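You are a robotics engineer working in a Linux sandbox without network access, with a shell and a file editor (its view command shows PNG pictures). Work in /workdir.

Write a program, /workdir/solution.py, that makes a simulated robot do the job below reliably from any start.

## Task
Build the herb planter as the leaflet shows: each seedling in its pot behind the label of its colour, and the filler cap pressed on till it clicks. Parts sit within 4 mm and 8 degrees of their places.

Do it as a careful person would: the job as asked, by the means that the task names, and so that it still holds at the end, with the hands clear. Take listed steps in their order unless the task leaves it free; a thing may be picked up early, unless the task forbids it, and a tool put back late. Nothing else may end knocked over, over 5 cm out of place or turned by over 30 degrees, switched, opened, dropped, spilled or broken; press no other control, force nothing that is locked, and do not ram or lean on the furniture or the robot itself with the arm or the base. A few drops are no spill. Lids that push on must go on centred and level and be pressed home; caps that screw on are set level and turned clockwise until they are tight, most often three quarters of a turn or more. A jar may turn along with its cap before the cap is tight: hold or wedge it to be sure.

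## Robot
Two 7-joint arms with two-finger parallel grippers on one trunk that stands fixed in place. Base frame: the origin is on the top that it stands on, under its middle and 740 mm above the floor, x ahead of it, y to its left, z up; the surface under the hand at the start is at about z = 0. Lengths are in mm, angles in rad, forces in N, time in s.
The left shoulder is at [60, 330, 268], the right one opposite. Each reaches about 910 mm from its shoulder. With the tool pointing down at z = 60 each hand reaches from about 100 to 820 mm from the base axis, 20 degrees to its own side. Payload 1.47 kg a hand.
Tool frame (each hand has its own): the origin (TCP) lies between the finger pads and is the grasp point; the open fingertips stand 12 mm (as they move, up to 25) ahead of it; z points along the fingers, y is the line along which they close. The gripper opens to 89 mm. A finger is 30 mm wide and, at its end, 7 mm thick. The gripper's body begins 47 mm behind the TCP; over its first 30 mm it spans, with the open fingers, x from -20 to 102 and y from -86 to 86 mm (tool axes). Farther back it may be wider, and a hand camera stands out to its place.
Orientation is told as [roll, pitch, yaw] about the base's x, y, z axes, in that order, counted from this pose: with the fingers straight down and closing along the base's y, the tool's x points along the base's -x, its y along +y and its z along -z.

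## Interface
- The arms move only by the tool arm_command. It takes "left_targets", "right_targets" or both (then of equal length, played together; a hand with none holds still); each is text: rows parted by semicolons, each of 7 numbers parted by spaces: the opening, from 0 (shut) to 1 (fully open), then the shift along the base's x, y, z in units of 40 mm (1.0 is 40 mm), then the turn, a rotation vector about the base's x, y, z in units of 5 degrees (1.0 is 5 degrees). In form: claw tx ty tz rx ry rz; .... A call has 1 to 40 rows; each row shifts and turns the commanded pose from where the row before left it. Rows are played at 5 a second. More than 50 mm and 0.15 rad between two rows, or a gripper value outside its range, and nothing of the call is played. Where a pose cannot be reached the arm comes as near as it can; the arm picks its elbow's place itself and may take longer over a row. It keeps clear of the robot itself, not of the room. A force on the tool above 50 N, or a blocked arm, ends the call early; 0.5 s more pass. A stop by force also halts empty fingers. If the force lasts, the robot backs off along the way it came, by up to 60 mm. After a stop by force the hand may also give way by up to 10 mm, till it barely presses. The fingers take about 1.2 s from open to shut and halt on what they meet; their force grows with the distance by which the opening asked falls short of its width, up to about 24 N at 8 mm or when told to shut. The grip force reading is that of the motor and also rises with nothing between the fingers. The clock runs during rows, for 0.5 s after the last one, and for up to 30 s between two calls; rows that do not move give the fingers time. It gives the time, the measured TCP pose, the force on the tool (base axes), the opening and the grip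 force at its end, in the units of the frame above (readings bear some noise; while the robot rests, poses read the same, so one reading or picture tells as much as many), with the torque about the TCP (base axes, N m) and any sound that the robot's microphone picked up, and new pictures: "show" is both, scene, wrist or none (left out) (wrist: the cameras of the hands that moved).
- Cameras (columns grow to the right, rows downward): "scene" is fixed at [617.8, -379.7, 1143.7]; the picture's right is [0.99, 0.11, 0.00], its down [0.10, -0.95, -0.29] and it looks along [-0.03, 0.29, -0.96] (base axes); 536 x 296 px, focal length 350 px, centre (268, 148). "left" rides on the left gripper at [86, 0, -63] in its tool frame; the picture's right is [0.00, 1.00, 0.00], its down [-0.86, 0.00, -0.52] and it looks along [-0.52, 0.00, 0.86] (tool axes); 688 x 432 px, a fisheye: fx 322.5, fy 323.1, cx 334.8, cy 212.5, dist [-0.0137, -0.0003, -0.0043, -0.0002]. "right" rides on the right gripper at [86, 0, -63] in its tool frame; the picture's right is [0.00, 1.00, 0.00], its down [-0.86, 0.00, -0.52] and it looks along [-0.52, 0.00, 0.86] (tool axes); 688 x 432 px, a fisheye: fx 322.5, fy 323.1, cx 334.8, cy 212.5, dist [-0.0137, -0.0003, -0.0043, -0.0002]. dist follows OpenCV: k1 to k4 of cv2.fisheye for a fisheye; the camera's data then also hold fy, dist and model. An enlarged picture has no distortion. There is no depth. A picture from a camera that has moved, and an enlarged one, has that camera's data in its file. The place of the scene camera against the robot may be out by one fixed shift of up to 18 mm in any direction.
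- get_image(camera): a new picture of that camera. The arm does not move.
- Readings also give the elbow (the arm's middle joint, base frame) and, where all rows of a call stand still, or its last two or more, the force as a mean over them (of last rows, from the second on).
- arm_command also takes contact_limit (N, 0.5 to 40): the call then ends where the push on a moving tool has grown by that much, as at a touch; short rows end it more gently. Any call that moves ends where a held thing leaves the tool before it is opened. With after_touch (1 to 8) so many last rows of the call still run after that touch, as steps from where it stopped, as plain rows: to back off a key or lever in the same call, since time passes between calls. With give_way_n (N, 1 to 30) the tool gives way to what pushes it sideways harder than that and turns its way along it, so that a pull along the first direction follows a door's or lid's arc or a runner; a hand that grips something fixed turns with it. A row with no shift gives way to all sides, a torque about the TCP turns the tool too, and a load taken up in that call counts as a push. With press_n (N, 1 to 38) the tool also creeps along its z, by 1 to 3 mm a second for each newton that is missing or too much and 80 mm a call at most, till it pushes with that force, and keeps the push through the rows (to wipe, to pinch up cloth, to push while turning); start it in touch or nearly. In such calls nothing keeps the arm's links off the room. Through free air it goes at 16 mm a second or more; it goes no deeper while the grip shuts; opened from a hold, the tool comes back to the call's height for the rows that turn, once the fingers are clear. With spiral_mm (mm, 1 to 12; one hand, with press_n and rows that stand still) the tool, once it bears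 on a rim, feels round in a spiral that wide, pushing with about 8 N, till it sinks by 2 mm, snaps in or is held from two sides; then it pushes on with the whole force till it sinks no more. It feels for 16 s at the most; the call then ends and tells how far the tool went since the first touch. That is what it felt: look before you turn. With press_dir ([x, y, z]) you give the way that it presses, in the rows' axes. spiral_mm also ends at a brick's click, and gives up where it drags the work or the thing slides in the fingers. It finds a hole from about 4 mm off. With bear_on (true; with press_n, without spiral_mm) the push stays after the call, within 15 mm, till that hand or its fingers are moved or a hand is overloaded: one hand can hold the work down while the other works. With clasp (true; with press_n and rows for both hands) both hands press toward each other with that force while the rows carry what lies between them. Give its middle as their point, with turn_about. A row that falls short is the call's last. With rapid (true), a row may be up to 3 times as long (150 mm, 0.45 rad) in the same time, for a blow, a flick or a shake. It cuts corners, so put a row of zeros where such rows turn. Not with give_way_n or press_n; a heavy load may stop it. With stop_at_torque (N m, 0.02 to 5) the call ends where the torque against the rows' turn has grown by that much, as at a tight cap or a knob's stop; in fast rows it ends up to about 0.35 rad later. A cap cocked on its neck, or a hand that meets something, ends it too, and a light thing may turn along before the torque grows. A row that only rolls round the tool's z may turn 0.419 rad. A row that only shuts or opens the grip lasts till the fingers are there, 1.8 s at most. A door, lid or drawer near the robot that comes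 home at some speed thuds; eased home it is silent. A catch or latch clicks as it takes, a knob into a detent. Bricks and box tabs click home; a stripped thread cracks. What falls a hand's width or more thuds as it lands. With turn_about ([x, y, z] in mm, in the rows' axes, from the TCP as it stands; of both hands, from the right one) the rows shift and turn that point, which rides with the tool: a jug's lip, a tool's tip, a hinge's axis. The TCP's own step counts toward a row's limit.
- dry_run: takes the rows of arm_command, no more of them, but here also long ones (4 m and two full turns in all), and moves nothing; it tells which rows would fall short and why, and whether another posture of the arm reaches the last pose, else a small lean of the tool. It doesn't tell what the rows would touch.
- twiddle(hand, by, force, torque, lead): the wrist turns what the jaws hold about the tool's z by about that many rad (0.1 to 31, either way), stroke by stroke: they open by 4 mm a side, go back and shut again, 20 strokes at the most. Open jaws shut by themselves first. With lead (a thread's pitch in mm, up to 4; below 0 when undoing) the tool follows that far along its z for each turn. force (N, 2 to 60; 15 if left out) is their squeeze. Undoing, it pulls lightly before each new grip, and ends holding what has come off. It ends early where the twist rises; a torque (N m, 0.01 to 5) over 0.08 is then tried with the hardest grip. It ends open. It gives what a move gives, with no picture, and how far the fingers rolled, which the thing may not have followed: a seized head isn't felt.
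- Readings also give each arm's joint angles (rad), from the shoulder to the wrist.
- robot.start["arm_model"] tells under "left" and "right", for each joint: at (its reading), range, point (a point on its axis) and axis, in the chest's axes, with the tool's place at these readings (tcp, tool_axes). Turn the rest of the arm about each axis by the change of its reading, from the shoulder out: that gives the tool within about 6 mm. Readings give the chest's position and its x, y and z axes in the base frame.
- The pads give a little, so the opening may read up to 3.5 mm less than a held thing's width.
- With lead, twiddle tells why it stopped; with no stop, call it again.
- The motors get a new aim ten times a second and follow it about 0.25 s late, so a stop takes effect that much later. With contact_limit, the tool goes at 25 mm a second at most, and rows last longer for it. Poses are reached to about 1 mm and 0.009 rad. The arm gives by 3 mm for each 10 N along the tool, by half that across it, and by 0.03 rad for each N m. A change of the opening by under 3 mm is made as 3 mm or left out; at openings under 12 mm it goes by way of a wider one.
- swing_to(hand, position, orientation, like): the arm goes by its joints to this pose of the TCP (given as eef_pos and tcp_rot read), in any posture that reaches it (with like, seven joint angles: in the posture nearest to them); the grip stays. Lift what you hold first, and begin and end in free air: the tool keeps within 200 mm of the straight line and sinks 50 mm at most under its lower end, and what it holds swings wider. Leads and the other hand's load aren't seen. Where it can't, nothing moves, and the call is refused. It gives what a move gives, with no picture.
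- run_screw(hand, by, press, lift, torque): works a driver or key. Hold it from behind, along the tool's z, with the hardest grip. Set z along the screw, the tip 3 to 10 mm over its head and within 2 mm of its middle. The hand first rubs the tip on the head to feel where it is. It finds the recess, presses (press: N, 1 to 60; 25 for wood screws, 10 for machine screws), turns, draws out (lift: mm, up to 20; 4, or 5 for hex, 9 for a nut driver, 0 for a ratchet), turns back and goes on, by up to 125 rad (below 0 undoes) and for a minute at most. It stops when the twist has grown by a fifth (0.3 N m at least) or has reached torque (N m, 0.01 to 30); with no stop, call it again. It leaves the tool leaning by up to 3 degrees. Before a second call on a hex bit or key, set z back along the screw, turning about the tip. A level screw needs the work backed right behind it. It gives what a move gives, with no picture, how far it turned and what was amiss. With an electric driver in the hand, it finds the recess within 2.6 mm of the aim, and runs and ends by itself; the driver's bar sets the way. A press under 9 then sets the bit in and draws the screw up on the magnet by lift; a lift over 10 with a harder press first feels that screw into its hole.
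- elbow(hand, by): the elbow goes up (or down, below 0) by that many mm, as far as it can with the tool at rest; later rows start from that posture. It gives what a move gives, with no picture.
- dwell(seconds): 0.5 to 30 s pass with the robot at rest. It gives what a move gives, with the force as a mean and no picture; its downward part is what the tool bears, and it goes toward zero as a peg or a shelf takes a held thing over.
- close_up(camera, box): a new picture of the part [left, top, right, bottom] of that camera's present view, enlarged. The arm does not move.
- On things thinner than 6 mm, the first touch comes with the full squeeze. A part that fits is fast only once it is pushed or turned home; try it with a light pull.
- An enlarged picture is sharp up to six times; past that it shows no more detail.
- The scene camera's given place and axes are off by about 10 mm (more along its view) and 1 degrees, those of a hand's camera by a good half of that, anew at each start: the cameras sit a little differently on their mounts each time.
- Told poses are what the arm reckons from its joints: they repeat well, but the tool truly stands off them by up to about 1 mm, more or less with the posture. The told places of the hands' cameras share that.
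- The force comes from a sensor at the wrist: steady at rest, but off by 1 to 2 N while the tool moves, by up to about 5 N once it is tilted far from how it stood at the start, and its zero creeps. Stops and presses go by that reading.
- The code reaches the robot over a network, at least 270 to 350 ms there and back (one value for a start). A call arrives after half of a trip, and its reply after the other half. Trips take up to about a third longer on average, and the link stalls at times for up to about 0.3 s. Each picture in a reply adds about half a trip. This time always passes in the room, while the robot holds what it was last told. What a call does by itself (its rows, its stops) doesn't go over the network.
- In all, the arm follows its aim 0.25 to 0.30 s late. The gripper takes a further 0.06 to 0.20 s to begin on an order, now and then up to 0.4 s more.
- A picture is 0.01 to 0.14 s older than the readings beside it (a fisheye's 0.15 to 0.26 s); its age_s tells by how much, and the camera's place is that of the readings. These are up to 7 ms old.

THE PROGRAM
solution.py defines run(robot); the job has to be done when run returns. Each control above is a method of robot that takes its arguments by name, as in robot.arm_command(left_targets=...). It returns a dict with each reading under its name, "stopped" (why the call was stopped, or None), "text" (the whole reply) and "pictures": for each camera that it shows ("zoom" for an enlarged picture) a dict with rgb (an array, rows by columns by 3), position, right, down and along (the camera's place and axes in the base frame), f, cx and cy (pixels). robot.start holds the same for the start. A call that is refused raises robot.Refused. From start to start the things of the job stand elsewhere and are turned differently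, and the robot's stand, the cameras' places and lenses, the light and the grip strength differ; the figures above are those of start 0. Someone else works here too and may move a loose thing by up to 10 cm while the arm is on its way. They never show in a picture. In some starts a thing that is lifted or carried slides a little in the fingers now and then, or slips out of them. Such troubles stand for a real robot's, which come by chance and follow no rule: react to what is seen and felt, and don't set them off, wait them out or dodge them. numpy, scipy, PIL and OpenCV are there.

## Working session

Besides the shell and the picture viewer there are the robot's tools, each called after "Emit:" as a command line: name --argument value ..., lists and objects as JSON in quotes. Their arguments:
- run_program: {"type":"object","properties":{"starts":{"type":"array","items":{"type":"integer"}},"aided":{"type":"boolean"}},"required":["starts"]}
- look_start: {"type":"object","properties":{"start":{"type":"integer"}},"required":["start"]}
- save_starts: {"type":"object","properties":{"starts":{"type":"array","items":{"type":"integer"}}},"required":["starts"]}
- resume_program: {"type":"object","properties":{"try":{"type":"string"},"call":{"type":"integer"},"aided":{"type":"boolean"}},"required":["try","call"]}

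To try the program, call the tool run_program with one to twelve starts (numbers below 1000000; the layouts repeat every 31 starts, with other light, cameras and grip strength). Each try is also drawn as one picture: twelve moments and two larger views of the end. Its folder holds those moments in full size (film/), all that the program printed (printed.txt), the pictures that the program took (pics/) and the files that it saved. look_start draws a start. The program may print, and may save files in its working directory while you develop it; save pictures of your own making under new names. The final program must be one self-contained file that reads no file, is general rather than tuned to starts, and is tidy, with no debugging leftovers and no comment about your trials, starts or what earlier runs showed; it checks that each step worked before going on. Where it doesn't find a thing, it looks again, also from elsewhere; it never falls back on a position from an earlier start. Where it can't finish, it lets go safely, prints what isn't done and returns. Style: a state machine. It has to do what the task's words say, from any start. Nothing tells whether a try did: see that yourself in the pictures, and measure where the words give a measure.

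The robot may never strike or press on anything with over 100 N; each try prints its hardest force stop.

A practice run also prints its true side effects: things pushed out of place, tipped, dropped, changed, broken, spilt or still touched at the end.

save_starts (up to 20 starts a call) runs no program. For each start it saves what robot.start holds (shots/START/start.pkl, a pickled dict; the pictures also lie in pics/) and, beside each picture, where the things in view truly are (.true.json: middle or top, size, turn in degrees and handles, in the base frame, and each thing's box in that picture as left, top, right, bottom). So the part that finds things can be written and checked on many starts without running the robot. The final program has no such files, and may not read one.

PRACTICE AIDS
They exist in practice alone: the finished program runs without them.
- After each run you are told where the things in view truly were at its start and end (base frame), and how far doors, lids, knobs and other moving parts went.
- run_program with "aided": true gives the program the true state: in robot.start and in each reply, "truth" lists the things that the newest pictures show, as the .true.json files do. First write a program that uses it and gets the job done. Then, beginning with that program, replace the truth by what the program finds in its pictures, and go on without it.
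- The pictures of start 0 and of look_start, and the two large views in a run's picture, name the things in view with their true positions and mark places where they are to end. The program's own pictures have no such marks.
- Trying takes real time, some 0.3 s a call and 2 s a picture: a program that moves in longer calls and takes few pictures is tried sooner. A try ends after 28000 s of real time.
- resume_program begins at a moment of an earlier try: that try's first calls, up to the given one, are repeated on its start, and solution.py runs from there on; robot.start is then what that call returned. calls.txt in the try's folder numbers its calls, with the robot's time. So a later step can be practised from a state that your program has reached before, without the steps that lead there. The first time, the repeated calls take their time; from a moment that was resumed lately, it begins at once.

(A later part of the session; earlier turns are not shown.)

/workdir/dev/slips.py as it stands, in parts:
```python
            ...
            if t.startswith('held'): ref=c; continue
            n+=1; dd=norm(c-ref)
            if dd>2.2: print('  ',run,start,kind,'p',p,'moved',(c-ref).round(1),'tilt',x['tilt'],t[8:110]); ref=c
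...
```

```bash
cd /workdir/dev && cat src/70_job.py
```

```text
# ---------------------------------------------------------------------------------------------------- the job

SURVEY = [((430, -270, 0), 350, 180, -20), ((640, -40, 0), 340, 110, -8), ((660, -20, 0), 330, 215, -22),
          ((430, -60, 0), 430, 270, -31), ((170, 100, 0), 340, 215, -5), ((170, -130, 0), 340, 180, -5)]
SIDES = ((180, 0), (100, -5), (260, -5), (140, -28), (220, -28), (60, 15), (300, 15), (20, 0))  # yaws and leans
SLIDE_SPREAD = (2, 0.3, 3, 0.5, 4, 0.5)
DITHER = ((0, 0), (0, 1.3), (0, -1.3), (1.3, 0), (-1.3, 0), (0, 2.5), (0, -2.5))  # along and across the planter
PRESS_FORCES = (10, 18, 26, 33, 38, 38)
SEAT_CHECKS = {  # the spread of the measure, and how far a part may be off and askew
    'trough': ((3, 3, 1, 0.3, 0.3, 1), 12, 3),
    'deck': ((2, 2, 1.5, 1, 1, 1), 2.8, 1.3),
    None: ((2.5, 2.5, 1, 1.5, 1.5, 2), 3.0, 6.5),
}
MOST_TRIES = 7


class Stuck(Exception):
    """The job can't go on."""


class Job:
    """The state machine. Each state is a method that gives the next one."""

    def __init__(self, robot):
        self.robot = robot
        self.arm, self.idle_arm = Arm(robot, 'right'), Arm(robot, 'left')
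        self.room = Room(self.arm, self.idle_arm)
        self.kinds = catalogue()
        self.steps = leaflet(self.kinds)
        self.views = []
        self.mat = None             # where the planter is built
        self.spots = []             # flat places from which a part has been taken
        self.step = self.part = self.plan = None
        self.seating = False        # whether the plan leads to the part's seat, or only to a better place for it
        self.in_hand = None         # the held part's pose in the tool frame
        self.shown = None           # that pose as the camera sees it
        self.proud = 0.0            # how far above its seat the cap was let go
        self.attempts = 0
        self.clicked = False

    def run(self):
        state = self.prepare
        while state:
            note('>', state.__name__)
            try:
                state = state()
            except (Stuck, self.robot.Refused) as reason:
                print(f'Cannot go on: {reason}')
                state = None if state in (self.let_go, self.leave) else self.let_go
        self.report()

    # ------------------------------------------------------------------------------------------------ moving

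    @property
    def load(self):
        return None if self.in_hand is None else carried(self.in_hand, self.part.kind.shape.bulk(1500))

    def planner(self):
        return Planner(self.arm, self.room, None if self.in_hand is None else self.part)

    def travel(self, goal):
        """Moves the hand over the things on the table and lets it down with care; tells whether it got there."""
        *way, over, _ = self.planner().route(self.arm.pose, goal, self.arm.asked, self.load)
        stopped = self.arm.follow([*way, over, over])
        if not stopped and distance(over, goal) > 1:
            stopped = self.arm.play(self.arm.rows([self.arm.pose, goal, goal], 5), contact_limit=10)
        note('travel', goal[:3, 3], 'top', max(p[2, 3] for p in way), 'off', distance(self.arm.pose, goal), stopped) if stopped or distance(self.arm.pose, goal) > 2.5 else 0
        return not stopped and distance(self.arm.pose, goal) < 6

    def descend(self, depth, limit, step):
        """Goes straight down by rows of that step till something is touched; gives how far it still had to go."""
        end = shift(z=-depth) @ self.arm.pose
        stopped = self.arm.follow([end], step, contact_limit=limit)
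        note('descend', round(depth, 1), 'left', round(self.arm.pose[2, 3] - end[2, 3], 1), 'F', self.arm.force, (stopped or '')[:70], self.arm.reading.get('heard'))
        return self.arm.pose[2, 3] - end[2, 3]

    def rise(self, height):
        self.arm.follow([shift(z=height) @ self.arm.pose] * 2, 15)

    # ------------------------------------------------------------------------------------------------ looking

    def look(self):
        view = View(self.arm, self.arm.picture(), self.load)
        self.views, self.arm.pose = self.views[-11:] + [view], view.tool
        return view

    def look_from(self, target, reach, yaw, lean):
        """A picture of the target from that side, or None if the hand can't get there."""
        pose, planner = aimed_at(target, reach, yaw, lean), self.planner()
        moving = hand_points(FULL_OPENING) if self.load is None else np.vstack([hand_points(self.arm.asked), self.load])
        if self.arm.strain(pose) > 3 or planner.wide.gaps(carried(pose, moving)).min() < CLEARANCE:
            return None
        if not self.arm.can_follow(planner.route(self.arm.pose, pose, self.arm.asked, self.load)):
            return None
        self.travel(pose)
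        return self.look()

    def look_around(self, target, reach):
        """Pictures of the target from several sides, each taken only when it is asked for."""
        return filter(None, (self.look_from(target, reach, *side) for side in SIDES))

    def search(self):
        """Looks from many sides for the parts that are missing from the map, beginning where the hand is."""
        self.arm.set_opening(FULL_OPENING)
        for target in [self.arm.pose[:3, 3] * (1, 1, 0)] + [sight[0] for sight in SURVEY]:
            for count, view in enumerate(islice(self.look_around(target, 300), 3)):
                self.room.refresh(view)
                for kind in self.kinds.values():
                    self.room.search(kind, self.views[-1 - count:][::-1])
                if count and not any(map(self.room.missing, self.kinds.values())):
                    return

    def planter(self):
        """The part that carries the others: the deck once that is in, before that the trough, at first nothing."""
        return self.steps[1].part or self.steps[0].part

    def follow_planter(self, view):
        """Measures the planter anew, as standing level on the mat; tells whether the view shows it there."""
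        part = self.planter()
        guess = levelled(part.pose, LEDGE if part.kind.name == 'deck' else 0)
        match = self.room.measure(part, [view], (2, 2, 0.7, 0.25, 0.25, 0.7), guess)
        note('planter', pr(match.pose), 'E%.2f C%.2f' % (match.edges, match.colours))
        if match.edges > 0.4:
            self.room.move(part, match.pose)
        return match.edges > 0.4

    def track_planter(self, view):
        """Follows the planter, and looks for its trough if it has been moved; tells whether it is found."""
        if self.follow_planter(view):
            return True
        trough, parts = self.steps[0].part, self.room.parts
        self.room.parts = [part for part in parts if not part.placed]
        found, self.room.parts = self.room.sightings(trough.kind, [view], 1), parts
        for other in found:
            before = trough.pose
            self.room.move(trough, levelled(trough.kind.nearest_turn(other.pose, before), 0))
            if self.follow_planter(view):
                return True
            self.room.move(trough, before)
        return False

    def measure_in_hand(self, view):
        """Follows the part if it has slid in the fingers; tells whether it is there at all."""
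        shape, expected = self.part.kind.shape, view.tool @ self.shown
        best = still = Match(expected, *agreement(outlines_of(shape, expected, [view], beside_fingers), expected))
        for widen in (1, 3.5):
            if widen == 1 or best.edges < 0.45:
                match = fit(shape, expected, np.multiply(SLIDE_SPREAD, widen), [view], beside_fingers, view.tool[:3, :3])
                best = max(best, match, key=lambda m: m.score)
        slide = inv(view.tool) @ best.pose @ inv(self.shown)
        note('in hand', 'still E%.2f C%.2f' % (still.edges, still.colours), 'best E%.2f C%.2f' % (best.edges, best.colours), pr(inv(self.shown) @ slide @ self.shown), 'w', self.arm.width, self.arm.reading[self.arm.side + '_grip_force'], truth_in_hand(self, view))
        if best.good and best.score > still.score + 0.11:
            note('SLID')
            self.in_hand, self.shown = slide @ self.in_hand, slide @ self.shown
        return best.good or (self.plan.grip.shut == 0 and abs(self.arm.width - self.plan.grip.width) < 4)

    # ------------------------------------------------------------------------------------------------ places

    def seat(self, step):
        """Where the part of this step belongs. Seedling and cloche go where their pot truly stands."""
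        seat = self.room.of_kind(step.carrier)[0].pose @ step.seat
        for pot in self.room.of_kind(self.kinds['pot']):
            offset = pot.middle[:2] - seat[:2, 3]
            if pot.placed and step.kind is not pot.kind and norm(offset) < 3:
                seat = shift(*np.clip(offset, -0.8, 0.8)) @ seat
        return seat

    def site(self):
        """The place nearest the mat's middle where the trough has room."""
        heights = self.room.heights(without=self.part).grown(15)
        foot = self.kinds['trough'].shape.bulk(4000)
        for place in sorted(product(range(-70, 71, 10), range(-40, 41, 10)), key=norm):
            if heights.gaps(carried(self.mat @ shift(*place), foot)).min() >= 0:
                return self.mat @ shift(*place)
        raise Stuck('there is no room for the trough on the mat')

    @property
    def fitting(self):
        """Whether the part is on its way into the planter."""
        return self.seating and self.step.carrier is not None

    def goal(self):
        """The plan's goal, kept up with the latest measure of the planter."""
        return self.part.kind.nearest_turn(self.seat(self.step), self.plan.goal) if self.fitting else self.plan.goal

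    # ------------------------------------------------------------------------------------------------ getting ready

    def prepare(self):
        self.idle_arm.swing_to(tool_pose(self.idle_arm.shoulder * (1, 1, 0) + (250, 60, 330), 192))
        self.arm.swing_to(tool_pose(self.arm.shoulder * (1, 1, 0) + (340, 100, 320), 195))
        self.arm.set_opening(FULL_OPENING)
        return self.survey

    def survey(self):
        """Pictures of the whole table; they give the deck, the mat and the leaflet's stand."""
        for sight in SURVEY:
            self.look_from(*sight)
        more = self.look_around(SURVEY[3][0], 420)
        while not self.find_landmarks():
            if next(more, None) is None:
                raise Stuck('the deck or the mat is not to be seen')
        self.room.find_stand(self.views, self.mat)
        return self.calibrate

    def find_landmarks(self):
        self.room.search(self.kinds['deck'], self.views)
        for deck in self.room.of_kind(self.kinds['deck']):
            self.balance_white(deck)
            self.mat = self.room.find_mat(self.views)
        return self.mat is not None

    def balance_white(self, deck):
        """Takes the camera's colour cast from the white deck."""
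        points = carried(deck.pose, deck.kind.shape.skin['white'])
        pixels = [view.read(view.rgb, view.project(points[in_the_open(view, points)])) for view in self.views]
        self.arm.white_balance = white_balance(np.vstack(pixels))
        for view in self.views:
            view.forget()

    def calibrate(self):
        """Views the deck from all round, to learn how the camera sits on its mount."""
        deck, shape = self.room.of_kind(self.kinds['deck'])[0], self.kinds['deck'].shape
        close = list(islice(chain(self.look_around(deck.middle, 225), self.look_around(deck.middle, 330)), 5))
        visible = self.room.sight(without=deck)
        matches = {view: fit(shape, deck.pose, (7, 7, 7, 1, 1, 2), [view], visible) for view in self.views}
        seen = {view: match.pose for view, match in matches.items()
                if match.edges > 0.45 and Outline(view, shape, match.pose, visible).share > 0.45}
        note('calibration views', np.array([m.edges for m in matches.values()]), len(seen))
        match = calibrate(self.arm, shape, seen, visible) if sum(view in seen for view in close) >= 4 else Match(deck.pose)
        if match.edges < 0.45:
            self.attempts += 1
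            if self.attempts > 2:
                raise Stuck('the camera cannot be calibrated on the deck')
            self.room.parts, self.views, self.mat, self.arm.mount_error = [], [], None, np.eye(4)
            return self.survey
        deck.pose = match.pose
        self.balance_white(deck)
        note('calibrated', pr(match.pose), round(match.edges, 2), 'mount', pr(self.arm.mount_error), self.arm.white_balance, 'mat', pr(self.mat))
        return self.map_parts

    def map_parts(self):
        """Finds all parts, and notes the holders that the labels and the gauge stand in."""
        for kind in self.kinds.values():
            self.room.search(kind, self.views)
        for part in self.room.parts:
            if part.kind.name.endswith(('label', 'gauge')) and tilt_of(part.pose) < 12:
                self.room.mark(part.pose[:2, 3], 9, BOARD_TOP + 16)
        return self.choose

    # ------------------------------------------------------------------------------------------------ taking a part

    def choose(self):
        """Picks the leaflet's next step, a part for it and a way to bring it there."""
        self.step = next((step for step in self.steps if step.part is None), None)
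        if self.step is None:
            return self.inspect if self.clicked else self.press
        self.step.tries += 1
        if self.step.tries > MOST_TRIES:
            raise Stuck(f'the {self.step.kind.name} will not go into its place')
        if any(map(self.room.missing, self.kinds.values())):
            self.search()
        options = []
        for self.part in self.room.of_kind(self.step.kind):
            if not self.part.placed:
                planner = Planner(self.arm, self.room, self.part)
                seat = self.seat(self.step) if self.step.carrier else self.site()
                options.append((planner, planner.plans([seat], np.clip(self.step.depth - 4, 0, 9))))
        if not options:
            raise Stuck(f'no {self.step.kind.name} is to be seen')
        for planner, plans in sorted(options, key=lambda option: option[1][0].cost if option[1] else np.inf):
            self.part, self.plan, self.seating = planner.part, planner.first_feasible(plans), True
            if self.plan:
                note('plan', self.part.kind.name, self.part.middle.round(), 'cost %.1f' % self.plan.cost, 'w', self.plan.grip.width, 'take', pr(self.part.pose @ self.plan.hold @ HAND_DOWN), 'leave', pr(self.plan.goal @ self.plan.hold @ HAND_DOWN), [i for i, q in enumerate(plans) if q is self.plan], len(plans))
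                return self.approach
        return self.choose_detour

    def choose_detour(self):
        """A part that can't go straight to its seat is first stood up, or laid down where it can be taken better."""
        part, heights = self.part, self.room.heights(without=self.part).grown(30)
        upright = [spot for spot in self.spots if heights.gaps(carried(spot, part.kind.shape.bulk(300))).min() > -1]
        lying = frame((0, 0, part.middle[2] - part.lowest), part.pose[:3, :3]) @ shift(z=-part.kind.shape.size[2] / 2)
        as_it_lies = [spot @ spin(z=yaw) @ lying for spot in upright for yaw in range(0, 360, 45)]
        planner = Planner(self.arm, self.room, part)
        self.plan = planner.first_feasible(planner.plans(upright, 2))
        self.plan = self.plan or planner.first_feasible(planner.plans(planner.handiest(as_it_lies, upright[:1]), 2))
        if not self.plan:
            raise Stuck(f'the {part.kind.name} cannot be taken where it lies')
        note('detour', self.part.kind.name, 'cost %.1f' % self.plan.cost, 'w', self.plan.grip.width, 'take', pr(self.part.pose @ self.plan.hold @ HAND_DOWN), 'leave', pr(self.plan.goal @ self.plan.hold @ HAND_DOWN))
        self.seating = False
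        return self.approach

    def approach(self):
        """Looks at the part from above its grip and again from just over it, since it may have been moved."""
        part, plan, views = self.part, self.plan, []
        self.arm.asked = plan.grip.wide
        for close in (False, True):
            take = part.pose @ plan.hold
            top = carried(part.pose, part.kind.shape.bulk(3000))[:, 2].max()
            over = top + CLEARANCE - carried(take, hand_points(plan.grip.wide))[:, 2].min()
            if close:
                self.arm.follow([shift(z=over) @ take] * 3, 20)
            elif not self.travel(shift(z=max(LOOK_HEIGHT, over + 50)) @ take):
                self.rise(30)
                return self.choose
            views.append(self.look())
            self.room.refresh(views[-1], but=part)
            match = self.room.locate(part, views[-1:])
            note('look', pr(match.pose), 'E%.2f C%.2f' % (match.edges, match.colours), truth_of(part))
            if not match.good or distance(match.pose, part.pose) > 9:
                self.room.parts.remove(part)
                self.room.search(part.kind, views[-1:])
                return self.choose
            part.pose = match.pose
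        part.pose = self.room.locate(part, views).pose
        note('both', pr(part.pose))
        return self.grasp

    def grasp(self):
        part, grip, planner = self.part, self.plan.grip, Planner(self.arm, self.room, self.part)
        take = part.pose @ self.plan.hold
        rise = planner.rise(take, hand_points(grip.width, grip.wide), min(part.lowest, BOARD_TOP))
        if rise > 4:
            return self.choose
        take = shift(z=rise) @ take
        self.arm.follow([shift(z=self.arm.pose[2, 3] - take[2, 3]) @ take] * 2)
        if self.descend(self.arm.pose[2, 3] - take[2, 3], 6, 5) > 2.5:
            self.rise(50)
            return self.choose
        self.arm.set_opening(grip.shut)
        note('shut', self.arm.width, self.arm.reading[self.arm.side + '_grip_force'], 'F', self.arm.force, 'off', self.arm.pose[:3, 3] - take[:3, 3])
        if abs(self.arm.width - grip.width + 1) > 4:
            self.arm.set_opening(max(grip.wide, self.arm.width + 6))
            self.rise(60)
            return self.choose
        self.arm.sounds.clear()
        view = self.look()
        slack = (inv(view.tool) @ take)[:3, 3] * (1, 0, 1)
        self.in_hand = shift(*slack) @ inv(take) @ part.pose
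        squashed = np.diag([1, self.arm.width / grip.width if grip.shut else 1, 1, 1]) @ self.in_hand
        match = fit(part.kind.shape, view.tool @ squashed, (0.6, 0.5, 0.5, 0.4, 0.4, 0.4), [view], beside_fingers,
                    view.tool[:3, :3])
        self.shown = inv(view.tool) @ match.pose
        note('held', pr(inv(squashed) @ self.shown), 'E%.2f C%.2f' % (match.edges, match.colours), truth_in_hand(self, view))
        if tilt_of(part.pose) < 1 and part.lowest < BOARD_TOP + 3 and part.kind.name.endswith(('pot', 'seedling')):
            self.spots.append(frame(part.pose[:3, 3]))
        return self.lift

    def lift(self):
        load = carried(self.arm.pose, self.load)
        self.rise(max(20, CARRY_LEVEL - load[:, 2].min(), CLEARANCE - self.planner().tight.gaps(load).min()))
        view = self.look()
        if not self.measure_in_hand(view):
            return self.recover
        self.room.refresh(view, but=self.part)
        self.attempts = 0
        return self.carry

    def recover(self):
        """The part has left the fingers: it is struck off the map, to be looked for anew."""
        self.room.parts.remove(self.part)
        self.in_hand = None
        self.arm.set_opening(self.plan.grip.wide)
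        self.rise(50)
        return self.choose

    # ------------------------------------------------------------------------------------------------ placing it

    def carry(self):
        self.attempts += 1
        if self.attempts > MOST_TRIES:
            raise Stuck(f'the {self.part.kind.name} cannot be brought to its place')
        goal = self.goal()
        clear = CLEARANCE - self.planner().loose.gaps(carried(goal, self.part.kind.shape.bulk(1500))).min()
        hover = min(max(clear, self.step.depth * self.seating + CLEARANCE), 62)
        if self.travel(shift(z=hover) @ goal @ inv(self.in_hand)):
            return self.align
        self.rise(30)
        return self.look_again if self.measure_in_hand(self.look()) else self.recover

    def look_again(self):
        """Something wasn't as the map has it: the place that the part goes to is viewed from farther off."""
        for view in self.look_around(self.goal()[:3, 3], 380):
            self.room.refresh(view, but=self.part)
            if not self.fitting or self.track_planter(view):
                return self.carry
        raise Stuck('the planter is not to be seen')

    def align(self):
        """Measures the part and the planter in one picture and corrects, till the part hangs just over its seat."""
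        height = self.step.depth * self.seating + 5
        for _ in range(4):
            view = self.look()
            if not self.measure_in_hand(view):
                return self.recover
            if self.fitting and not self.track_planter(view):
                return self.look_again
            held, wanted = view.tool @ self.in_hand, shift(z=height) @ self.goal()
            miss, askew = wanted[:3, 3] - held[:3, 3], norm(turn_between(held, wanted))
            note('miss', miss, 'askew %.1f' % askew)
            if norm(miss[:2]) > 20:
                return self.carry
            tool = wanted @ inv(self.in_hand) if askew > 0.7 else shift(*miss) @ view.tool
            self.arm.follow([shift(z=max(0, -miss[2])) @ tool, tool, tool], 10)
            if norm(miss) < 2 and askew < 1.5:
                break
        return self.insert

    def insert(self):
        """Lowers the part till it rests, or as far as the fingers have room. If it meets a rim, it tries beside."""
        grip, start, seated = self.plan.grip, self.arm.pose, self.goal() @ inv(self.in_hand)
        early = self.planner().rise(seated, hand_points(grip.width, grip.width + 10), 0)
        overshoot, limit = (2.5, 7) if self.step.carrier else (6, 12)
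        lowest = seated[2, 3] + (early or -overshoot)
        for aside in DITHER:
            if any(aside):
                above = shift(*self.planter().pose[:3, :2] @ aside) @ start
                self.arm.follow([shift(z=start[2, 3] - self.arm.pose[2, 3]) @ self.arm.pose, above, above], 5)
            self.descend(self.arm.pose[2, 3] - lowest, limit, 2)
            short = self.arm.pose[2, 3] - seated[2, 3]
            note('insert', aside, 'early %.1f short %.1f' % (early, short))
            if not self.fitting or short < max(0.6 * self.step.depth, early + 1.5):
                self.proud = max(0, short) * (self.step is self.steps[-1])
                return self.release
        self.rise(start[2, 3] - self.arm.pose[2, 3])
        return self.carry

    def release(self):
        self.part.pose, self.in_hand = self.goal(), None
        self.arm.set_opening(min(self.plan.grip.wide, self.plan.grip.width + 20))
        self.rise(LOOK_HEIGHT - 15)
        return self.check

    def sits_right(self, part, place, views):
        """Measures a part that should be at this place; gives the match, and whether it is near enough."""
        spread, most_off, most_askew = SEAT_CHECKS.get(part.kind.name, SEAT_CHECKS[None])
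        match = self.room.measure(part, views, spread, place)
        off = norm(Part(part.kind, match.pose).middle - Part(part.kind, place).middle)
        note('check', part.kind.name, pr(inv(place) @ match.pose), 'off %.1f E%.2f C%.2f' % (off, match.edges, match.colours), truth_of(part))
        return match, match.good and off < most_off and norm(turn_between(match.pose, place)) < most_askew

    def check(self):
        """Sees that the part sits as it should, if need be from other sides; if it doesn't, it is taken again."""
        part, views = self.part, []
        for view in islice(chain([self.look()], self.look_around(part.middle, 230)), 3):
            views.append(view)
            if self.fitting:
                self.track_planter(view)
            match, right = self.sits_right(part, shift(z=self.proud) @ self.goal(), views[-2:])
            if right or (match.good and not self.seating) or (self.step is self.steps[-1] and self.heard_click()):
                part.pose, part.placed = part.kind.nearest_turn(match.pose, self.mat), self.seating
                self.step.part = part if self.seating else None
                return self.choose
        self.room.parts.remove(part)
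        self.room.search(part.kind, views[::-1])
        return self.choose

    # ------------------------------------------------------------------------------------------------ finishing

    def heard_click(self):
        return any('snap' in sound or 'click' in sound for sound in self.arm.sounds)

    def press(self):
        """Presses on the cap with shut fingers, harder by degrees, till it clicks."""
        cap = self.steps[-1].part
        self.arm.set_opening(0)
        planner, top = Planner(self.arm, self.room, cap), carried(cap.pose, [(0, 0, cap.kind.shape.size[2])])[0]
        touch = min((tool_pose(top + (0, 0, fingertip(0)), yaw) for yaw in range(0, 360, 15)),
                    key=lambda pose: planner.stance(pose, hand_points(0), 0, 0))
        if not self.travel(shift(z=8) @ touch):
            raise Stuck('the cap cannot be reached')
        self.descend(14, 3, 2)
        for force in PRESS_FORCES:
            if not self.heard_click():
                self.arm.push_down(force)
                note('press', force, self.arm.pose[:3, 3] - touch[:3, 3], self.arm.force, self.arm.sounds)
        self.rise(LOOK_HEIGHT)
        self.clicked, self.proud = self.heard_click(), 0.0
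        if not self.clicked:
            raise Stuck('the cap did not click')
        return self.inspect

    def inspect(self):
        """A last look from two sides at the cloches, the labels and the gauge; what has left its seat is done again."""
        self.arm.set_opening(FULL_OPENING)
        views = list(filter(None, (self.look_from(self.planter().middle, 270, yaw, -5) for yaw in (100, 260))))
        for view in views:
            self.track_planter(view)
        for self.step in self.steps[-8:-1]:
            self.part = self.step.part
            place = self.part.kind.nearest_turn(self.seat(self.step), self.part.pose)
            if views and not self.sits_right(self.part, place, views)[1] and not self.step.inspected:
                self.step.inspected, self.step.part, self.part.placed = True, None, False
                self.plan, self.seating = replace(self.plan, goal=place), True
                return self.check
        return self.leave

    def let_go(self):
        """Sets down whatever is still held."""
        if self.in_hand is not None:
            self.descend(max(0, carried(self.arm.pose, self.load)[:, 2].min()), 4, 3)
            self.arm.set_opening(self.plan.grip.wide)
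            self.in_hand = None
        return self.leave

    def leave(self):
        self.rise(max(0, 230 - self.arm.pose[2, 3]))
        return None

    def report(self):
        undone = [step.kind.name for step in self.steps if step.part is None]
        if not self.clicked:
            undone.append("the cap's click")
        print('Not done: ' + ', '.join(undone) if undone else 'The herb planter is built.')


def run(robot):
    Job(robot).run()
```

```bash
cd /workdir/dev && sed -i 's/            n+=1; dd=norm(c-ref)/            if ref is None: continue\n            n+=1; dd=norm(c-ref)/' slips.py && python slips.py 9 2>&1 | tail -60; ls /workdir/runs
```

```text
9 11 0 pictures in hand
9 7 0 pictures in hand
10 0 0 pictures in hand
10 11 61 pictures in hand
   10 2 trough p 15 moved [ 0.5 -0.7  2.2] tilt 1 still E0.63 C0.82 best E0.63 C0.82 (0.0 -0.0 -0.0) r(0.0 0.0 0.0) w 11.2 27.8 TRUE-est [-1.4 -1.1  0.7
10 2 51 pictures in hand
   10 7 cloche p 95 moved [ 6.8  1.2 -1.3] tilt 14 still E0.22 C0.70 best E0.47 C0.82 (-16.2 -0.9 12.0) r(-2.3 18.6 -0.0) w 14.1 28.2 TRUE-est [ 5.8  1.7
   10 7 cloche p 100 moved [-13.3  -6.4   2.4] tilt 26 still E0.15 C0.23 best E0.26 C0.20 (0.3 0.5 0.0) r(0.3 2.7 -0.1) w 14.7 28.0 TRUE-est [-7.7 -5.9 -6.8]
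   10 7 cloche p 101 moved [ 3.7 -1.7 -1.3] tilt 29 still E0.14 C0.05 best E0.24 C0.02 (-2.0 -0.9 3.4) r(-0.2 0.3 0.0) w 15.2 27.5 TRUE-est [-4.1 -7.6 -8.
   10 7 cloche p 104 moved [-0.  -2.5  0.9] tilt 30 still E0.10 C0.05 best E0.22 C0.10 (-11.3 -1.4 18.7) r(0.3 16.5 -0.1) w 15.2 27.7 TRUE-est [ -4.1 -10.
   10 7 cloche p 107 moved [-0.9 -2.1 -0.2] tilt 33 still E-0.01 C0.06 best E0.23 C0.13 (-9.3 -1.0 17.8) r(1.5 15.5 -0.6) w 15.7 28.0 TRUE-est [ -5.  -12.
10 7 45 pictures in hand
11 14 0 pictures in hand
12 14 0 pictures in hand
13 0 48 pictures in hand
   13 14 trough p 15 moved [1.  0.6 2.2] tilt 1 still E0.76 C0.86 best E0.80 C0.88 (0.1 0.1 0.1) r(-0.4 -0.2 -0.3) w 11.3 28.2 TRUE-est [ 0.7  0.2 -0.
13 14 35 pictures in hand
   13 7 cloche p 78 moved [ 25.4 -60.1  76.7] tilt 0 still E0.02 C0.00 best E0.24 C0.00 (2.3 -0.1 2.3) r(-1.5 -0.4 0.0) w 0.0 23.3 TRUE-est [ 24.9 -58.9  7
13 7 53 pictures in hand
002_start1
003_start0
004_start11
005_start11
006_start11
007_start0
007_start14
008_start10
008_start16
008_start2
008_start5
008_start7
008_start8
009_start11
009_start7
010_start0
010_start11
010_start2
010_start7
011_start14
012_start14
013_start0
013_start14
013_start7
```

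```bash
cd /workdir/dev && for s in 0 7 14; do echo "== $s"; grep -E 'plan |held|in hand|SLID' /workdir/runs/013_start$s/trace.txt | sed 's/np.float64//g' | cut -c1-190 | awk '/plan /{print substr($0,1,50); next} {print}' ; done | head -150
```

```text
== 0
[ 41   77s p11] plan trough [ 417. -192.   34.] co
[ 49  122s p14] held (0.1 -0.6 -0.5) r(-0.5 -0.3 0.2) E0.82 C0.93 TRUE-est [-0.9  0.7  0.6] tilt 3/3
[ 51  125s p15] in hand still E0.24 C0.88 best E0.80 C0.86 (-0.1 -0.4 -1.8) r(0.0 0.2 -0.2) w 11.2 24.0 TRUE-est [-1.2  1.1  1.2] tilt 3/3
[ 51  125s p15] SLID
[ 54  133s p16] in hand still E0.81 C0.87 best E0.83 C0.89 (0.0 -0.1 -0.2) r(-0.1 -0.0 0.1) w 11.2 24.0 TRUE-est [-1.3 -0.2 -0.5] tilt 1/0
[ 56  135s p17] in hand still E0.79 C0.85 best E0.81 C0.86 (0.0 -0.1 -0.2) r(-0.0 -0.0 0.1) w 11.2 23.8 TRUE-est [-0.6 -0.5  0.3] tilt 1/0
[ 62  143s p18] plan deck [429.  41.  32.] cost 0.
[ 70  159s p21] held (0.1 -0.0 0.0) r(0.1 -0.2 0.0) E0.81 C0.80 TRUE-est [0.4 0.6 0.4] tilt 0/0
[ 72  161s p22] in hand still E0.78 C0.80 best E0.78 C0.80 (-0.0 0.0 0.1) r(-0.0 -0.0 0.0) w 27.5 23.1 TRUE-est [ 0.5  0.3 -0.1] tilt 0/0
[ 75  167s p23] in hand still E0.78 C0.86 best E0.78 C0.86 (0.0 0.0 -0.0) r(0.0 0.0 -0.0) w 27.5 24.4 TRUE-est [0.1 0.8 0.5] tilt 0/0
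[ 77  170s p24] in hand still E0.79 C0.88 best E0.79 C0.88 (0.0 -0.0 0.0) r(0.0 0.0 0.0) w 27.5 23.9 TRUE-est [0.4 0.1 0.1] tilt 0/0
[ 83  179s p25] plan pot [224.  71.  30.] cost 0.2
[ 91  196s p28] held (0.1 0.1 0.4) r(0.0 0.1 -0.0) E0.75 C0.85 TRUE-est [0.7 0.4 0. ] tilt 0/0
[ 93  198s p29] in hand still E0.74 C0.86 best E0.74 C0.86 (-0.0 -0.0 -0.0) r(0.0 0.0 0.0) w 48.8 23.2 TRUE-est [ 0.4  0.5 -0.1] tilt 0/0
[ 95  203s p30] in hand still E0.72 C0.87 best E0.72 C0.87 (-0.0 0.0 0.0) r(-0.0 0.0 0.0) w 48.8 23.9 TRUE-est [-0.1  0.4  0. ] tilt 1/0
[ 97  206s p31] in hand still E0.70 C0.86 best E0.70 C0.86 (0.2 0.1 0.1) r(0.0 -0.1 -0.0) w 48.8 23.5 TRUE-est [0.1 0.2 0.3] tilt 1/0
[103  216s p32] plan pot [224. -24.  31.] cost 0.1
[111  232s p35] held (0.4 0.4 0.4) r(0.5 -0.4 -0.0) E0.74 C0.83 TRUE-est [1.1 0.2 0. ] tilt 0/0
[113  234s p36] in hand still E0.76 C0.92 best E0.76 C0.92 (-0.0 0.0 0.0) r(-0.0 0.0 0.0) w 48.8 23.4 TRUE-est [ 1.4  0.3 -0.6] tilt 0/0
[116  241s p37] in hand still E0.72 C0.91 best E0.72 C0.91 (-0.0 0.0 0.0) r(-0.0 0.0 -0.0) w 48.8 23.7 TRUE-est [0.9 0.7 0.1] tilt 0/0
[118  243s p38] in hand still E0.72 C0.89 best E0.73 C0.87 (0.3 0.2 0.2) r(0.1 -0.2 -0.0) w 48.8 23.4 TRUE-est [ 1.2 -0.3  0.3] tilt 0/0
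[124  254s p39] plan pot [ 224. -119.   31.] cost 
[132  269s p42] held (0.5 0.5 0.4) r(0.4 -0.4 -0.0) E0.74 C0.85 TRUE-est [ 0.8  0.2 -0.1] tilt 0/0
[134  272s p43] in hand still E0.73 C0.85 best E0.74 C0.85 (0.1 0.1 0.1) r(0.2 -0.2 -0.0) w 48.8 23.5 TRUE-est [ 1.1  0.2 -0.2] tilt 0/0
[137  278s p44] in hand still E0.74 C0.82 best E0.74 C0.83 (0.2 0.3 0.1) r(0.3 -0.2 -0.0) w 48.8 23.2 TRUE-est [ 0.4  0.7 -0.2] tilt 0/0
[139  280s p45] in hand still E0.74 C0.82 best E0.74 C0.83 (0.2 0.3 0.2) r(0.3 -0.2 -0.0) w 48.8 23.3 TRUE-est [ 1.  -0.3 -0.6] tilt 0/0
[145  292s p46] plan green seedling [619. -24.  44
[153  307s p49] held (-0.1 0.0 0.4) r(0.2 -0.1 0.0) E0.81 C0.45 TRUE-est [ 1.   0.6 -0.3] tilt 0/0
[155  310s p50] in hand still E0.80 C0.45 best E0.84 C0.45 (0.2 0.1 0.1) r(0.2 -0.1 -0.0) w 29.7 1.3 TRUE-est [ 1.   0.1 -0.4] tilt 0/0
[157  315s p51] in hand still E0.65 C0.69 best E0.69 C0.70 (0.5 0.5 0.4) r(0.4 -0.3 -0.0) w 29.7 1.4 TRUE-est [0.8 0.2 0.1] tilt 0/0
[159  318s p52] in hand still E0.68 C0.69 best E0.70 C0.70 (0.4 0.3 0.3) r(0.2 -0.3 -0.0) w 29.7 1.2 TRUE-est [1.1 0.3 0.1] tilt 0/0
[165  329s p53] plan purple seedling [ 619. -119. 
[173  344s p56] held (0.3 0.2 -0.1) r(0.2 -0.2 -0.0) E0.85 C0.39 TRUE-est [ 1.4 -0.4  0. ] tilt 0/0
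[175  346s p57] in hand still E0.83 C0.40 best E0.84 C0.40 (-0.2 0.0 -0.4) r(0.1 -0.3 0.0) w 29.7 1.4 TRUE-est [ 1.  -0.   0.4] tilt 0/0
[177  351s p58] in hand still E0.69 C0.57 best E0.70 C0.58 (0.1 -0.0 -0.3) r(0.1 -0.4 -0.0) w 29.7 0.9 TRUE-est [1.5 0.1 0.6] tilt 0/0
[179  353s p59] in hand still E0.72 C0.59 best E0.72 C0.59 (0.0 0.0 0.0) r(-0.0 0.0 -0.0) w 29.7 1.2 TRUE-est [ 1.5  0.2 -0.1] tilt 0/0
[185  365s p60] plan yellow seedling [619.  71.  4
[193  382s p63] held (-0.0 0.0 0.1) r(0.1 -0.2 0.0) E0.82 C0.71 TRUE-est [1.1 0.5 0.1] tilt 0/0
[195  384s p64] in hand still E0.81 C0.72 best E0.82 C0.72 (0.1 0.0 -0.1) r(0.1 -0.1 0.0) w 29.7 1.7 TRUE-est [ 0.9  0.2 -0.6] tilt 0/0
[197  389s p65] in hand still E0.76 C0.76 best E0.78 C0.77 (0.1 0.0 -0.3) r(0.1 -0.2 0.0) w 29.7 1.8 TRUE-est [0.6 0.5 0.5] tilt 1/0
[199  392s p66] in hand still E0.74 C0.76 best E0.75 C0.76 (0.2 0.1 -0.2) r(0.2 -0.3 0.0) w 29.7 1.4 TRUE-est [ 0.7 -0.3  0.4] tilt 1/0
[205  404s p67] plan cloche [147.  98.  50.] cost 
[213  421s p70] held (0.0 -0.2 0.2) r(-0.3 0.1 -0.0) E0.73 C0.03 TRUE-est [0.9 0.8 0.1] tilt 0/0
[215  424s p71] in hand still E0.66 C0.03 best E0.66 C0.03 (0.0 0.0 0.0) r(-0.0 0.0 0.0) w 14.1 23.4 TRUE-est [0.8 0.9 0.5] tilt 0/0
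[217  429s p72] in hand still E0.54 C0.73 best E0.55 C0.72 (-0.1 0.1 0.4) r(-0.1 0.2 -0.0) w 14.1 23.4 TRUE-est [ 1.3  0.6 -0.1] tilt 1/0
[219  432s p73] in hand still E0.64 C0.74 best E0.66 C0.73 (-0.1 0.0 0.3) r(-0.1 0.1 -0.0) w 14.1 23.9 TRUE-est [ 0.8  0.1 -0.3] tilt 0/0
[225  442s p74] plan cloche [113. -24.  50.] cost 
[234  459s p77] held (-0.0 -0.0 0.1) r(-0.1 0.2 -0.0) E0.68 C0.80 TRUE-est [1.2 0.2 0.1] tilt 0/0
[236  462s p78] in hand still E0.65 C0.80 best E0.68 C0.78 (-2.6 -0.6 1.2) r(-0.7 2.9 -0.0) w 14.1 23.9 TRUE-est [1.2 0.1 0.3] tilt 0/0
[239  470s p79] in hand still E0.66 C0.77 best E0.67 C0.78 (0.2 0.1 0.5) r(0.0 0.2 0.0) w 14.1 23.7 TRUE-est [ 0.9 -0.4  0.4] tilt 0/0
[241  473s p80] in hand still E0.69 C0.83 best E0.71 C0.82 (0.1 0.1 0.6) r(0.1 0.3 0.0) w 14.1 24.2 TRUE-est [ 1.4 -0.5  0.4] tilt 0/0
[247  483s p81] plan cloche [ 114. -119.   51.] co
[256  500s p84] held (-0.4 0.1 0.7) r(-0.3 0.4 -0.0) E0.60 C0.01 TRUE-est [ 0.6 -0.1  0.2] tilt 0/0
[258  502s p85] in hand still E0.55 C0.00 best E0.63 C0.00 (-1.8 -3.4 0.5) r(-3.0 1.8 -0.1) w 14.1 24.1 TRUE-est [ 0.6 -0.2 -0.3] tilt 0/0
[261  510s p86] in hand still E0.47 C0.53 best E0.50 C0.57 (-0.5 -0.6 -1.8) r(1.2 0.1 0.0) w 14.1 24.2 TRUE-est [ 0.8 -0.3 -0.1] tilt 1/0
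[263  514s p87] in hand still E0.53 C0.40 best E0.54 C0.38 (0.0 0.1 0.6) r(-0.4 0.0 -0.0) w 14.1 24.0 TRUE-est [ 0.7 -0.3  0.3] tilt 1/0
[269  523s p88] plan green label [ 691. -119.   31
[278  540s p91] held (0.4 -0.2 -0.0) r(-0.4 -0.0 -0.0) E0.40 C0.81 TRUE-est [0.1 0.7 0.1] tilt 0/0
[280  543s p92] in hand still E0.65 C0.81 best E0.69 C0.83 (-0.3 0.4 1.5) r(-1.2 0.1 -0.1) w 38.1 24.2 TRUE-est [ 0.   0.1 -0. ] tilt 0/0
[283  551s p93] in hand still E0.65 C0.79 best E0.72 C0.78 (-0.3 0.3 1.2) r(-1.0 0.1 -0.0) w 38.1 23.9 TRUE-est [0.1 0.8 0.2] tilt 0/0
[285  553s p94] in hand still E0.63 C0.79 best E0.65 C0.79 (-0.3 0.0 1.6) r(-1.9 0.1 -0.0) w 38.1 23.9 TRUE-est [ 0.3  0.4 -0.1] tilt 0/0
[293  567s p95] plan purple label [691.  71.  30.]
[302  585s p98] held (0.1 0.2 -0.1) r(0.3 0.0 0.1) E0.45 C0.51 TRUE-est [0.8 0.2 0.5] tilt 1/0
[304  587s p99] in hand still E0.54 C0.55 best E0.62 C0.54 (-0.3 1.0 -1.8) r(2.2 0.2 0.1) w 38.1 24.2 TRUE-est [0.8 0.1 0.4] tilt 0/0
[307  597s p100] in hand still E0.52 C0.54 best E0.61 C0.53 (-0.2 0.7 -1.7) r(1.6 0.1 0.0) w 38.1 24.1 TRUE-est [ 0.6 -0.   0.3] tilt 0/0
[309  599s p101] in hand still E0.50 C0.49 best E0.58 C0.47 (-0.1 1.0 -2.2) r(2.3 -0.1 -0.1) w 38.1 24.2 TRUE-est [ 0.7  0.1 -0.3] tilt 0/0
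[315  609s p102] plan yellow label [691. -24.  31.
[324  626s p105] held (-0.1 0.2 0.2) r(0.2 0.1 -0.2) E0.53 C0.90 TRUE-est [0.1 0.6 0.2] tilt 0/0
[326  628s p106] in hand still E0.60 C0.92 best E0.68 C0.93 (0.1 -0.3 3.1) r(1.9 0.1 -0.2) w 38.1 23.8 TRUE-est [ 0.   0.4 -0.3] tilt 0/0
[329  637s p107] in hand still E0.60 C0.97 best E0.68 C0.96 (0.2 -0.6 2.9) r(1.3 -0.0 -0.2) w 38.1 24.2 TRUE-est [0.5 0.2 0.4] tilt 0/0
[331  639s p108] in hand still E0.57 C0.97 best E0.65 C0.96 (0.2 -0.8 4.0) r(1.9 -0.1 -0.2) w 38.1 23.9 TRUE-est [0.  0.8 0.3] tilt 0/0
[337  649s p109] plan gauge [764.  27.  47.] cost 
[345  666s p112] held (-0.5 -0.1 -0.0) r(0.0 0.2 -0.0) E0.49 C0.70 TRUE-est [-0.   0.   0.2] tilt 0/0
[347  669s p113] in hand still E0.70 C0.74 best E0.72 C0.73 (-0.5 0.2 0.1) r(0.1 0.5 -0.0) w 14.7 23.7 TRUE-est [ 0.3 -0.2  0. ] tilt 0/0
[349  674s p114] in hand still E0.61 C0.88 best E0.66 C0.87 (-0.6 0.1 -0.2) r(0.1 0.5 -0.0) w 14.7 24.3 TRUE-est [ 0.3 -0.4  0.6] tilt 1/0
[351  676s p115] in hand still E0.66 C0.89 best E0.70 C0.87 (-0.6 0.0 -0.2) r(0.1 0.5 -0.0) w 14.7 24.1 TRUE-est [ 0.3 -0.   0. ] tilt 1/0
[357  689s p116] plan cap [764. -74.  20.] cost 1.
[366  705s p119] held (-0.0 0.0 0.1) r(0.0 0.0 0.0) E0.63 C0.94 TRUE-est [1.  0.  0.1] tilt 0/0
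[368  707s p120] in hand still E0.79 C0.92 best E0.79 C0.92 (0.0 -0.0 -0.0) r(-0.0 0.0 0.0) w 26.0 23.3 TRUE-est [ 1.  -0.1 -0.1] tilt 0/0
[371  714s p121] in hand still E0.77 C0.93 best E0.77 C0.93 (0.0 -0.1 0.2) r(-0.0 0.2 -0.0) w 26.0 23.9 TRUE-est [ 0.2 -0.8  0.6] tilt 1/0
[373  716s p122] in hand still E0.80 C0.93 best E0.80 C0.93 (0.0 0.0 0.0) r(0.0 0.0 0.0) w 26.0 23.9 TRUE-est [ 0.6 -1.   0.5] tilt 1/0
== 7
[ 41   77s p11] plan trough [ 398. -188.   34.] co
[ 49  125s p14] held (-0.1 0.2 -0.3) r(0.3 0.3 -0.1) E0.79 C0.95 TRUE-est [-0.2  0.1 -0.2] tilt 3/4
[ 51  128s p15] in hand still E0.48 C0.91 best E0.81 C0.93 (-0.1 0.3 -0.9) r(-0.1 0.1 0.1) w 11.2 27.8 TRUE-est [ 0.6 -0.   0.3] tilt 4/4
[ 51  128s p15] SLID
[ 54  136s p16] in hand still E0.83 C0.91 best E0.84 C0.91 (-0.0 0.1 0.0) r(-0.1 0.0 0.1) w 11.2 28.5 TRUE-est [ 1.1 -0.2 -1.4] tilt 1/0
[ 56  138s p17] in hand still E0.84 C0.94 best E0.84 C0.94 (0.0 0.0 -0.0) r(-0.0 0.0 -0.0) w 11.2 28.1 TRUE-est [ 0.7 -0.6 -0.6] tilt 1/0
[ 62  148s p18] plan deck [430.  41.  32.] cost 0.
[ 70  163s p21] held (-0.1 0.1 0.2) r(0.3 0.1 -0.1) E0.81 C0.81 TRUE-est [-0.1  0.  -0.7] tilt 0/1
[ 72  166s p22] in hand still E0.77 C0.81 best E0.77 C0.81 (0.0 0.0 0.0) r(0.0 0.0 -0.0) w 27.5 28.4 TRUE-est [ 0.3 -0.4 -0.3] tilt 0/1
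[ 75  172s p23] in hand still E0.77 C0.79 best E0.77 C0.80 (-0.1 0.0 0.1) r(-0.0 -0.0 0.1) w 27.5 28.1 TRUE-est [-0.2  0.6 -1.4] tilt 1/0
[ 77  174s p24] in hand still E0.78 C0.85 best E0.78 C0.85 (-0.1 0.0 0.0) r(-0.0 -0.0 0.1) w 27.5 28.2 TRUE-est [-0.2  1.2 -1. ] tilt 1/0
[ 83  184s p25] plan pot [225.  71.  29.] cost 0.1
[ 91  201s p28] held (0.4 0.3 0.3) r(-0.1 -0.1 0.0) E0.74 C0.82 TRUE-est [-0.2 -0.1 -0.9] tilt 0/0
[ 93  203s p29] in hand still E0.74 C0.87 best E0.75 C0.87 (0.1 0.1 0.1) r(0.0 -0.0 -0.0) w 48.8 27.4 TRUE-est [ 0.1 -0.4 -1.1] tilt 0/0
[ 95  208s p30] in hand still E0.69 C0.91 best E0.69 C0.91 (0.0 -0.0 -0.0) r(-0.0 0.0 -0.0) w 48.8 27.7 TRUE-est [-0.2  1.  -1.3] tilt 0/0
[ 97  211s p31] in hand still E0.70 C0.91 best E0.70 C0.91 (0.2 0.3 0.1) r(0.1 -0.2 -0.0) w 48.8 27.8 TRUE-est [ 0.4  1.5 -0.6] tilt 0/0
[103  222s p32] plan pot [225. -23.  30.] cost 0.1
[111  237s p35] held (0.2 0.2 0.0) r(-0.1 0.0 -0.0) E0.73 C0.84 TRUE-est [-0.1  0.2 -1. ] tilt 0/0
[113  239s p36] in hand still E0.74 C0.85 best E0.74 C0.85 (-0.0 0.0 0.0) r(-0.0 0.1 -0.0) w 48.8 27.0 TRUE-est [ 0.2 -0.2 -0.8] tilt 0/0
[116  246s p37] in hand still E0.72 C0.88 best E0.72 C0.88 (0.1 0.2 0.2) r(0.0 -0.1 -0.0) w 48.8 27.3 TRUE-est [-0.3  0.8 -0.4] tilt 0/0
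[118  248s p38] in hand still E0.70 C0.91 best E0.71 C0.92 (0.2 0.3 0.2) r(0.1 -0.1 -0.0) w 48.8 27.2 TRUE-est [-0.2  0.5 -0.3] tilt 0/0
[124  258s p39] plan pot [ 226. -118.   32.] cost 
[132  274s p42] held (0.2 0.3 0.3) r(0.1 -0.2 -0.0) E0.72 C0.84 TRUE-est [-0.1  0.4 -0.9] tilt 0/0
[134  276s p43] in hand still E0.74 C0.85 best E0.75 C0.85 (0.1 0.1 0.1) r(0.1 -0.1 -0.0) w 48.8 27.0 TRUE-est [-0.1  0.9 -1.2] tilt 0/0
[137  282s p44] in hand still E0.70 C0.83 best E0.70 C0.83 (0.4 0.4 0.2) r(0.4 -0.4 -0.0) w 48.8 27.7 TRUE-est [-0.9  0.8 -1. ] tilt 1/1
[139  285s p45] in hand still E0.70 C0.82 best E0.71 C0.81 (0.3 0.4 0.2) r(0.5 -0.3 -0.0) w 48.8 27.3 TRUE-est [-0.5  1.1 -1.1] tilt 1/1
[145  296s p46] plan green seedling [619. -24.  44
[153  311s p49] held (0.2 0.1 0.0) r(-0.0 -0.1 0.0) E0.83 C0.52 TRUE-est [-0.1  0.2 -0.6] tilt 0/0
[155  313s p50] in hand still E0.82 C0.48 best E0.83 C0.50 (0.2 0.1 0.1) r(0.0 -0.2 0.0) w 29.6 1.5 TRUE-est [-0.2 -0.1 -1.1] tilt 0/0
[157  318s p51] in hand still E0.67 C0.73 best E0.68 C0.71 (0.6 0.4 0.6) r(0.1 -0.3 0.0) w 29.6 1.5 TRUE-est [ 0.2  1.2 -0.2] tilt 0/0
[159  321s p52] in hand still E0.65 C0.72 best E0.68 C0.70 (0.8 0.5 1.1) r(-0.1 -0.2 0.0) w 29.6 1.4 TRUE-est [ 0.5  1.2 -0.4] tilt 0/0
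[165  332s p53] plan purple seedling [ 619. -119. 
[173  348s p56] held (0.2 -0.1 -0.0) r(-0.1 -0.1 -0.0) E0.84 C0.34 TRUE-est [ 0.1 -0.1 -0.4] tilt 0/0
[175  350s p57] in hand still E0.86 C0.45 best E0.88 C0.45 (0.1 0.0 -0.0) r(0.1 -0.2 -0.0) w 29.1 1.0 TRUE-est [ 0.3  0.3 -0.2] tilt 0/0
[177  355s p58] in hand still E0.71 C0.62 best E0.75 C0.60 (0.4 0.1 -0.0) r(0.1 -0.5 -0.0) w 29.1 1.5 TRUE-est [-0.4  0.6 -0.2] tilt 0/0
[179  357s p59] in hand still E0.74 C0.60 best E0.77 C0.58 (0.5 0.1 0.3) r(0.1 -0.3 -0.0) w 29.1 1.2 TRUE-est [0.6 0.1 0.1] tilt 0/0
[185  368s p60] plan yellow seedling [620.  70.  4
[193  385s p63] held (0.1 -0.2 -0.2) r(-0.2 0.2 -0.0) E0.89 C0.69 TRUE-est [-0.3  0.1 -0.4] tilt 0/0
[195  387s p64] in hand still E0.88 C0.69 best E0.88 C0.70 (-0.2 -0.0 -0.5) r(-0.1 -0.1 0.0) w 29.1 1.1 TRUE-est [ 0.2 -0.8 -0.1] tilt 0/0
[197  392s p65] in hand still E0.74 C0.73 best E0.75 C0.73 (-0.1 0.0 -0.7) r(-0.0 -0.3 0.0) w 29.1 1.4 TRUE-est [ 1.1  0.4 -0.5] tilt 0/1
[199  395s p66] in hand still E0.72 C0.74 best E0.72 C0.74 (0.0 -0.0 0.0) r(-0.0 0.0 0.0) w 29.1 1.6 TRUE-est [ 1.   0.4 -0.6] tilt 0/1
[205  406s p67] plan cloche [115. -24.  50.] cost 
[213  423s p70] held (-0.2 -0.8 0.1) r(-0.5 0.1 -0.0) E0.65 C0.11 TRUE-est [-1.3 -0.8 -0. ] tilt 0/0
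[215  425s p71] in hand still E0.59 C0.10 best E0.59 C0.10 (-0.0 -0.3 -0.4) r(-0.1 -0.0 -0.0) w 14.1 27.9 TRUE-est [-1.1 -0.4 -0.4] tilt 0/0
[217  430s p72] in hand still E0.56 C0.65 best E0.59 C0.65 (-0.4 -0.3 -0.1) r(-0.3 0.2 -0.0) w 14.1 27.9 TRUE-est [-1.6  0.5 -0.7] tilt 0/0
[219  433s p73] in hand still E0.61 C0.67 best E0.63 C0.67 (-0.3 0.0 -0.4) r(0.2 0.1 0.0) w 14.1 27.8 TRUE-est [-1.2  0.4 -0.1] tilt 0/0
[225  443s p74] plan cloche [ 116. -118.   51.] co
[234  459s p77] held (1.2 0.2 0.4) r(-0.2 -0.7 0.0) E0.61 C0.12 TRUE-est [-0.4  1.2 -0.3] tilt 1/0
[236  462s p78] in hand still E0.52 C0.18 best E0.55 C0.16 (0.1 -0.1 0.9) r(-0.7 -0.1 0.0) w 14.1 27.9 TRUE-est [-0.4  0.9 -1.1] tilt 1/0
[237  464s p78] travel [ 410.09 -254.41  199.06] top 233.93366349301266 off 248.0566244975758 stopped in row 6 (right hand): the held thing left the tool; the commanded pose is now the measu
[239  466s p79] in hand still E0.02 C0.00 best E0.24 C0.00 (2.3 -0.1 2.3) r(-1.5 -0.4 0.0) w 0.0 23.3 TRUE-est [ 24.9 -58.9  76.4] tilt 0/1
[250  486s p81] plan cloche [ 126. -126.   44.] co
[258  504s p84] held (0.1 -0.0 -0.4) r(-0.1 0.1 -0.0) E0.55 C0.28 TRUE-est [-0.1  1.3 -0.9] tilt 0/0
[260  506s p85] in hand still E0.48 C0.29 best E0.61 C0.29 (-2.7 -1.7 2.7) r(-2.2 3.7 -0.1) w 13.6 28.4 TRUE-est [ 0.4  0.7 -0.7] tilt 0/0
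[263  513s p86] in hand still E0.52 C0.19 best E0.58 C0.19 (0.4 0.3 1.9) r(-0.5 1.0 -0.0) w 13.6 27.9 TRUE-est [ 0.1  1.7 -1.4] tilt 0/1
[265  516s p87] in hand still E0.58 C0.09 best E0.60 C0.10 (0.1 0.1 0.8) r(-0.4 0.4 -0.0) w 13.6 27.8 TRUE-est [-0.1  0.9 -0.8] tilt 0/1
[271  526s p88] plan cloche [ 94. 157.  45.] cost 
[280  544s p91] held (0.0 -0.7 0.6) r(-0.0 0.8 -0.0) E0.63 C0.15 TRUE-est [ 1.2  0.2 -2.4] tilt 11/10
[282  547s p92] in hand still E0.59 C0.25 best E0.69 C0.25 (4.1 -1.6 0.3) r(-0.8 -2.4 0.0) w 14.1 27.9 TRUE-est [ 1.1 -0.1 -2.5] tilt 11/10
[285  556s p93] in hand still E0.48 C0.12 best E0.54 C0.16 (4.2 -1.6 0.0) r(-1.1 -2.7 0.0) w 14.1 27.8 TRUE-est [ 2.   0.4 -2. ] tilt 3/0
[287  559s p94] in hand still E0.55 C0.08 best E0.66 C0.09 (4.1 -1.5 0.0) r(-1.0 -2.5 0.0) w 14.1 28.0 TRUE-est [ 2.   0.1 -2.5] tilt 3/0
[295  572s p95] plan green label [ 691. -119.   31
[304  591s p98] held (-0.3 0.2 -0.1) r(0.4 -0.1 0.1) E0.44 C0.77 TRUE-est [-1.3  0.3 -0.6] tilt 0/0
[306  593s p99] in hand still E0.63 C0.70 best E0.74 C0.71 (0.4 0.5 0.3) r(1.0 -0.2 0.0) w 38.1 26.9 TRUE-est [-0.7  0.7 -0.5] tilt 0/0
[309  602s p100] in hand still E0.60 C0.71 best E0.72 C0.71 (0.4 0.6 0.8) r(1.9 -0.1 -0.1) w 38.1 26.8 TRUE-est [-1.7  0.9 -1.3] tilt 1/1
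[311  604s p101] in hand still E0.58 C0.71 best E0.66 C0.72 (0.4 0.7 0.5) r(1.7 -0.0 -0.1) w 38.1 26.8 TRUE-est [-1.3  1.  -0.2] tilt 1/1
[317  614s p102] plan purple label [692.  71.  30.
```

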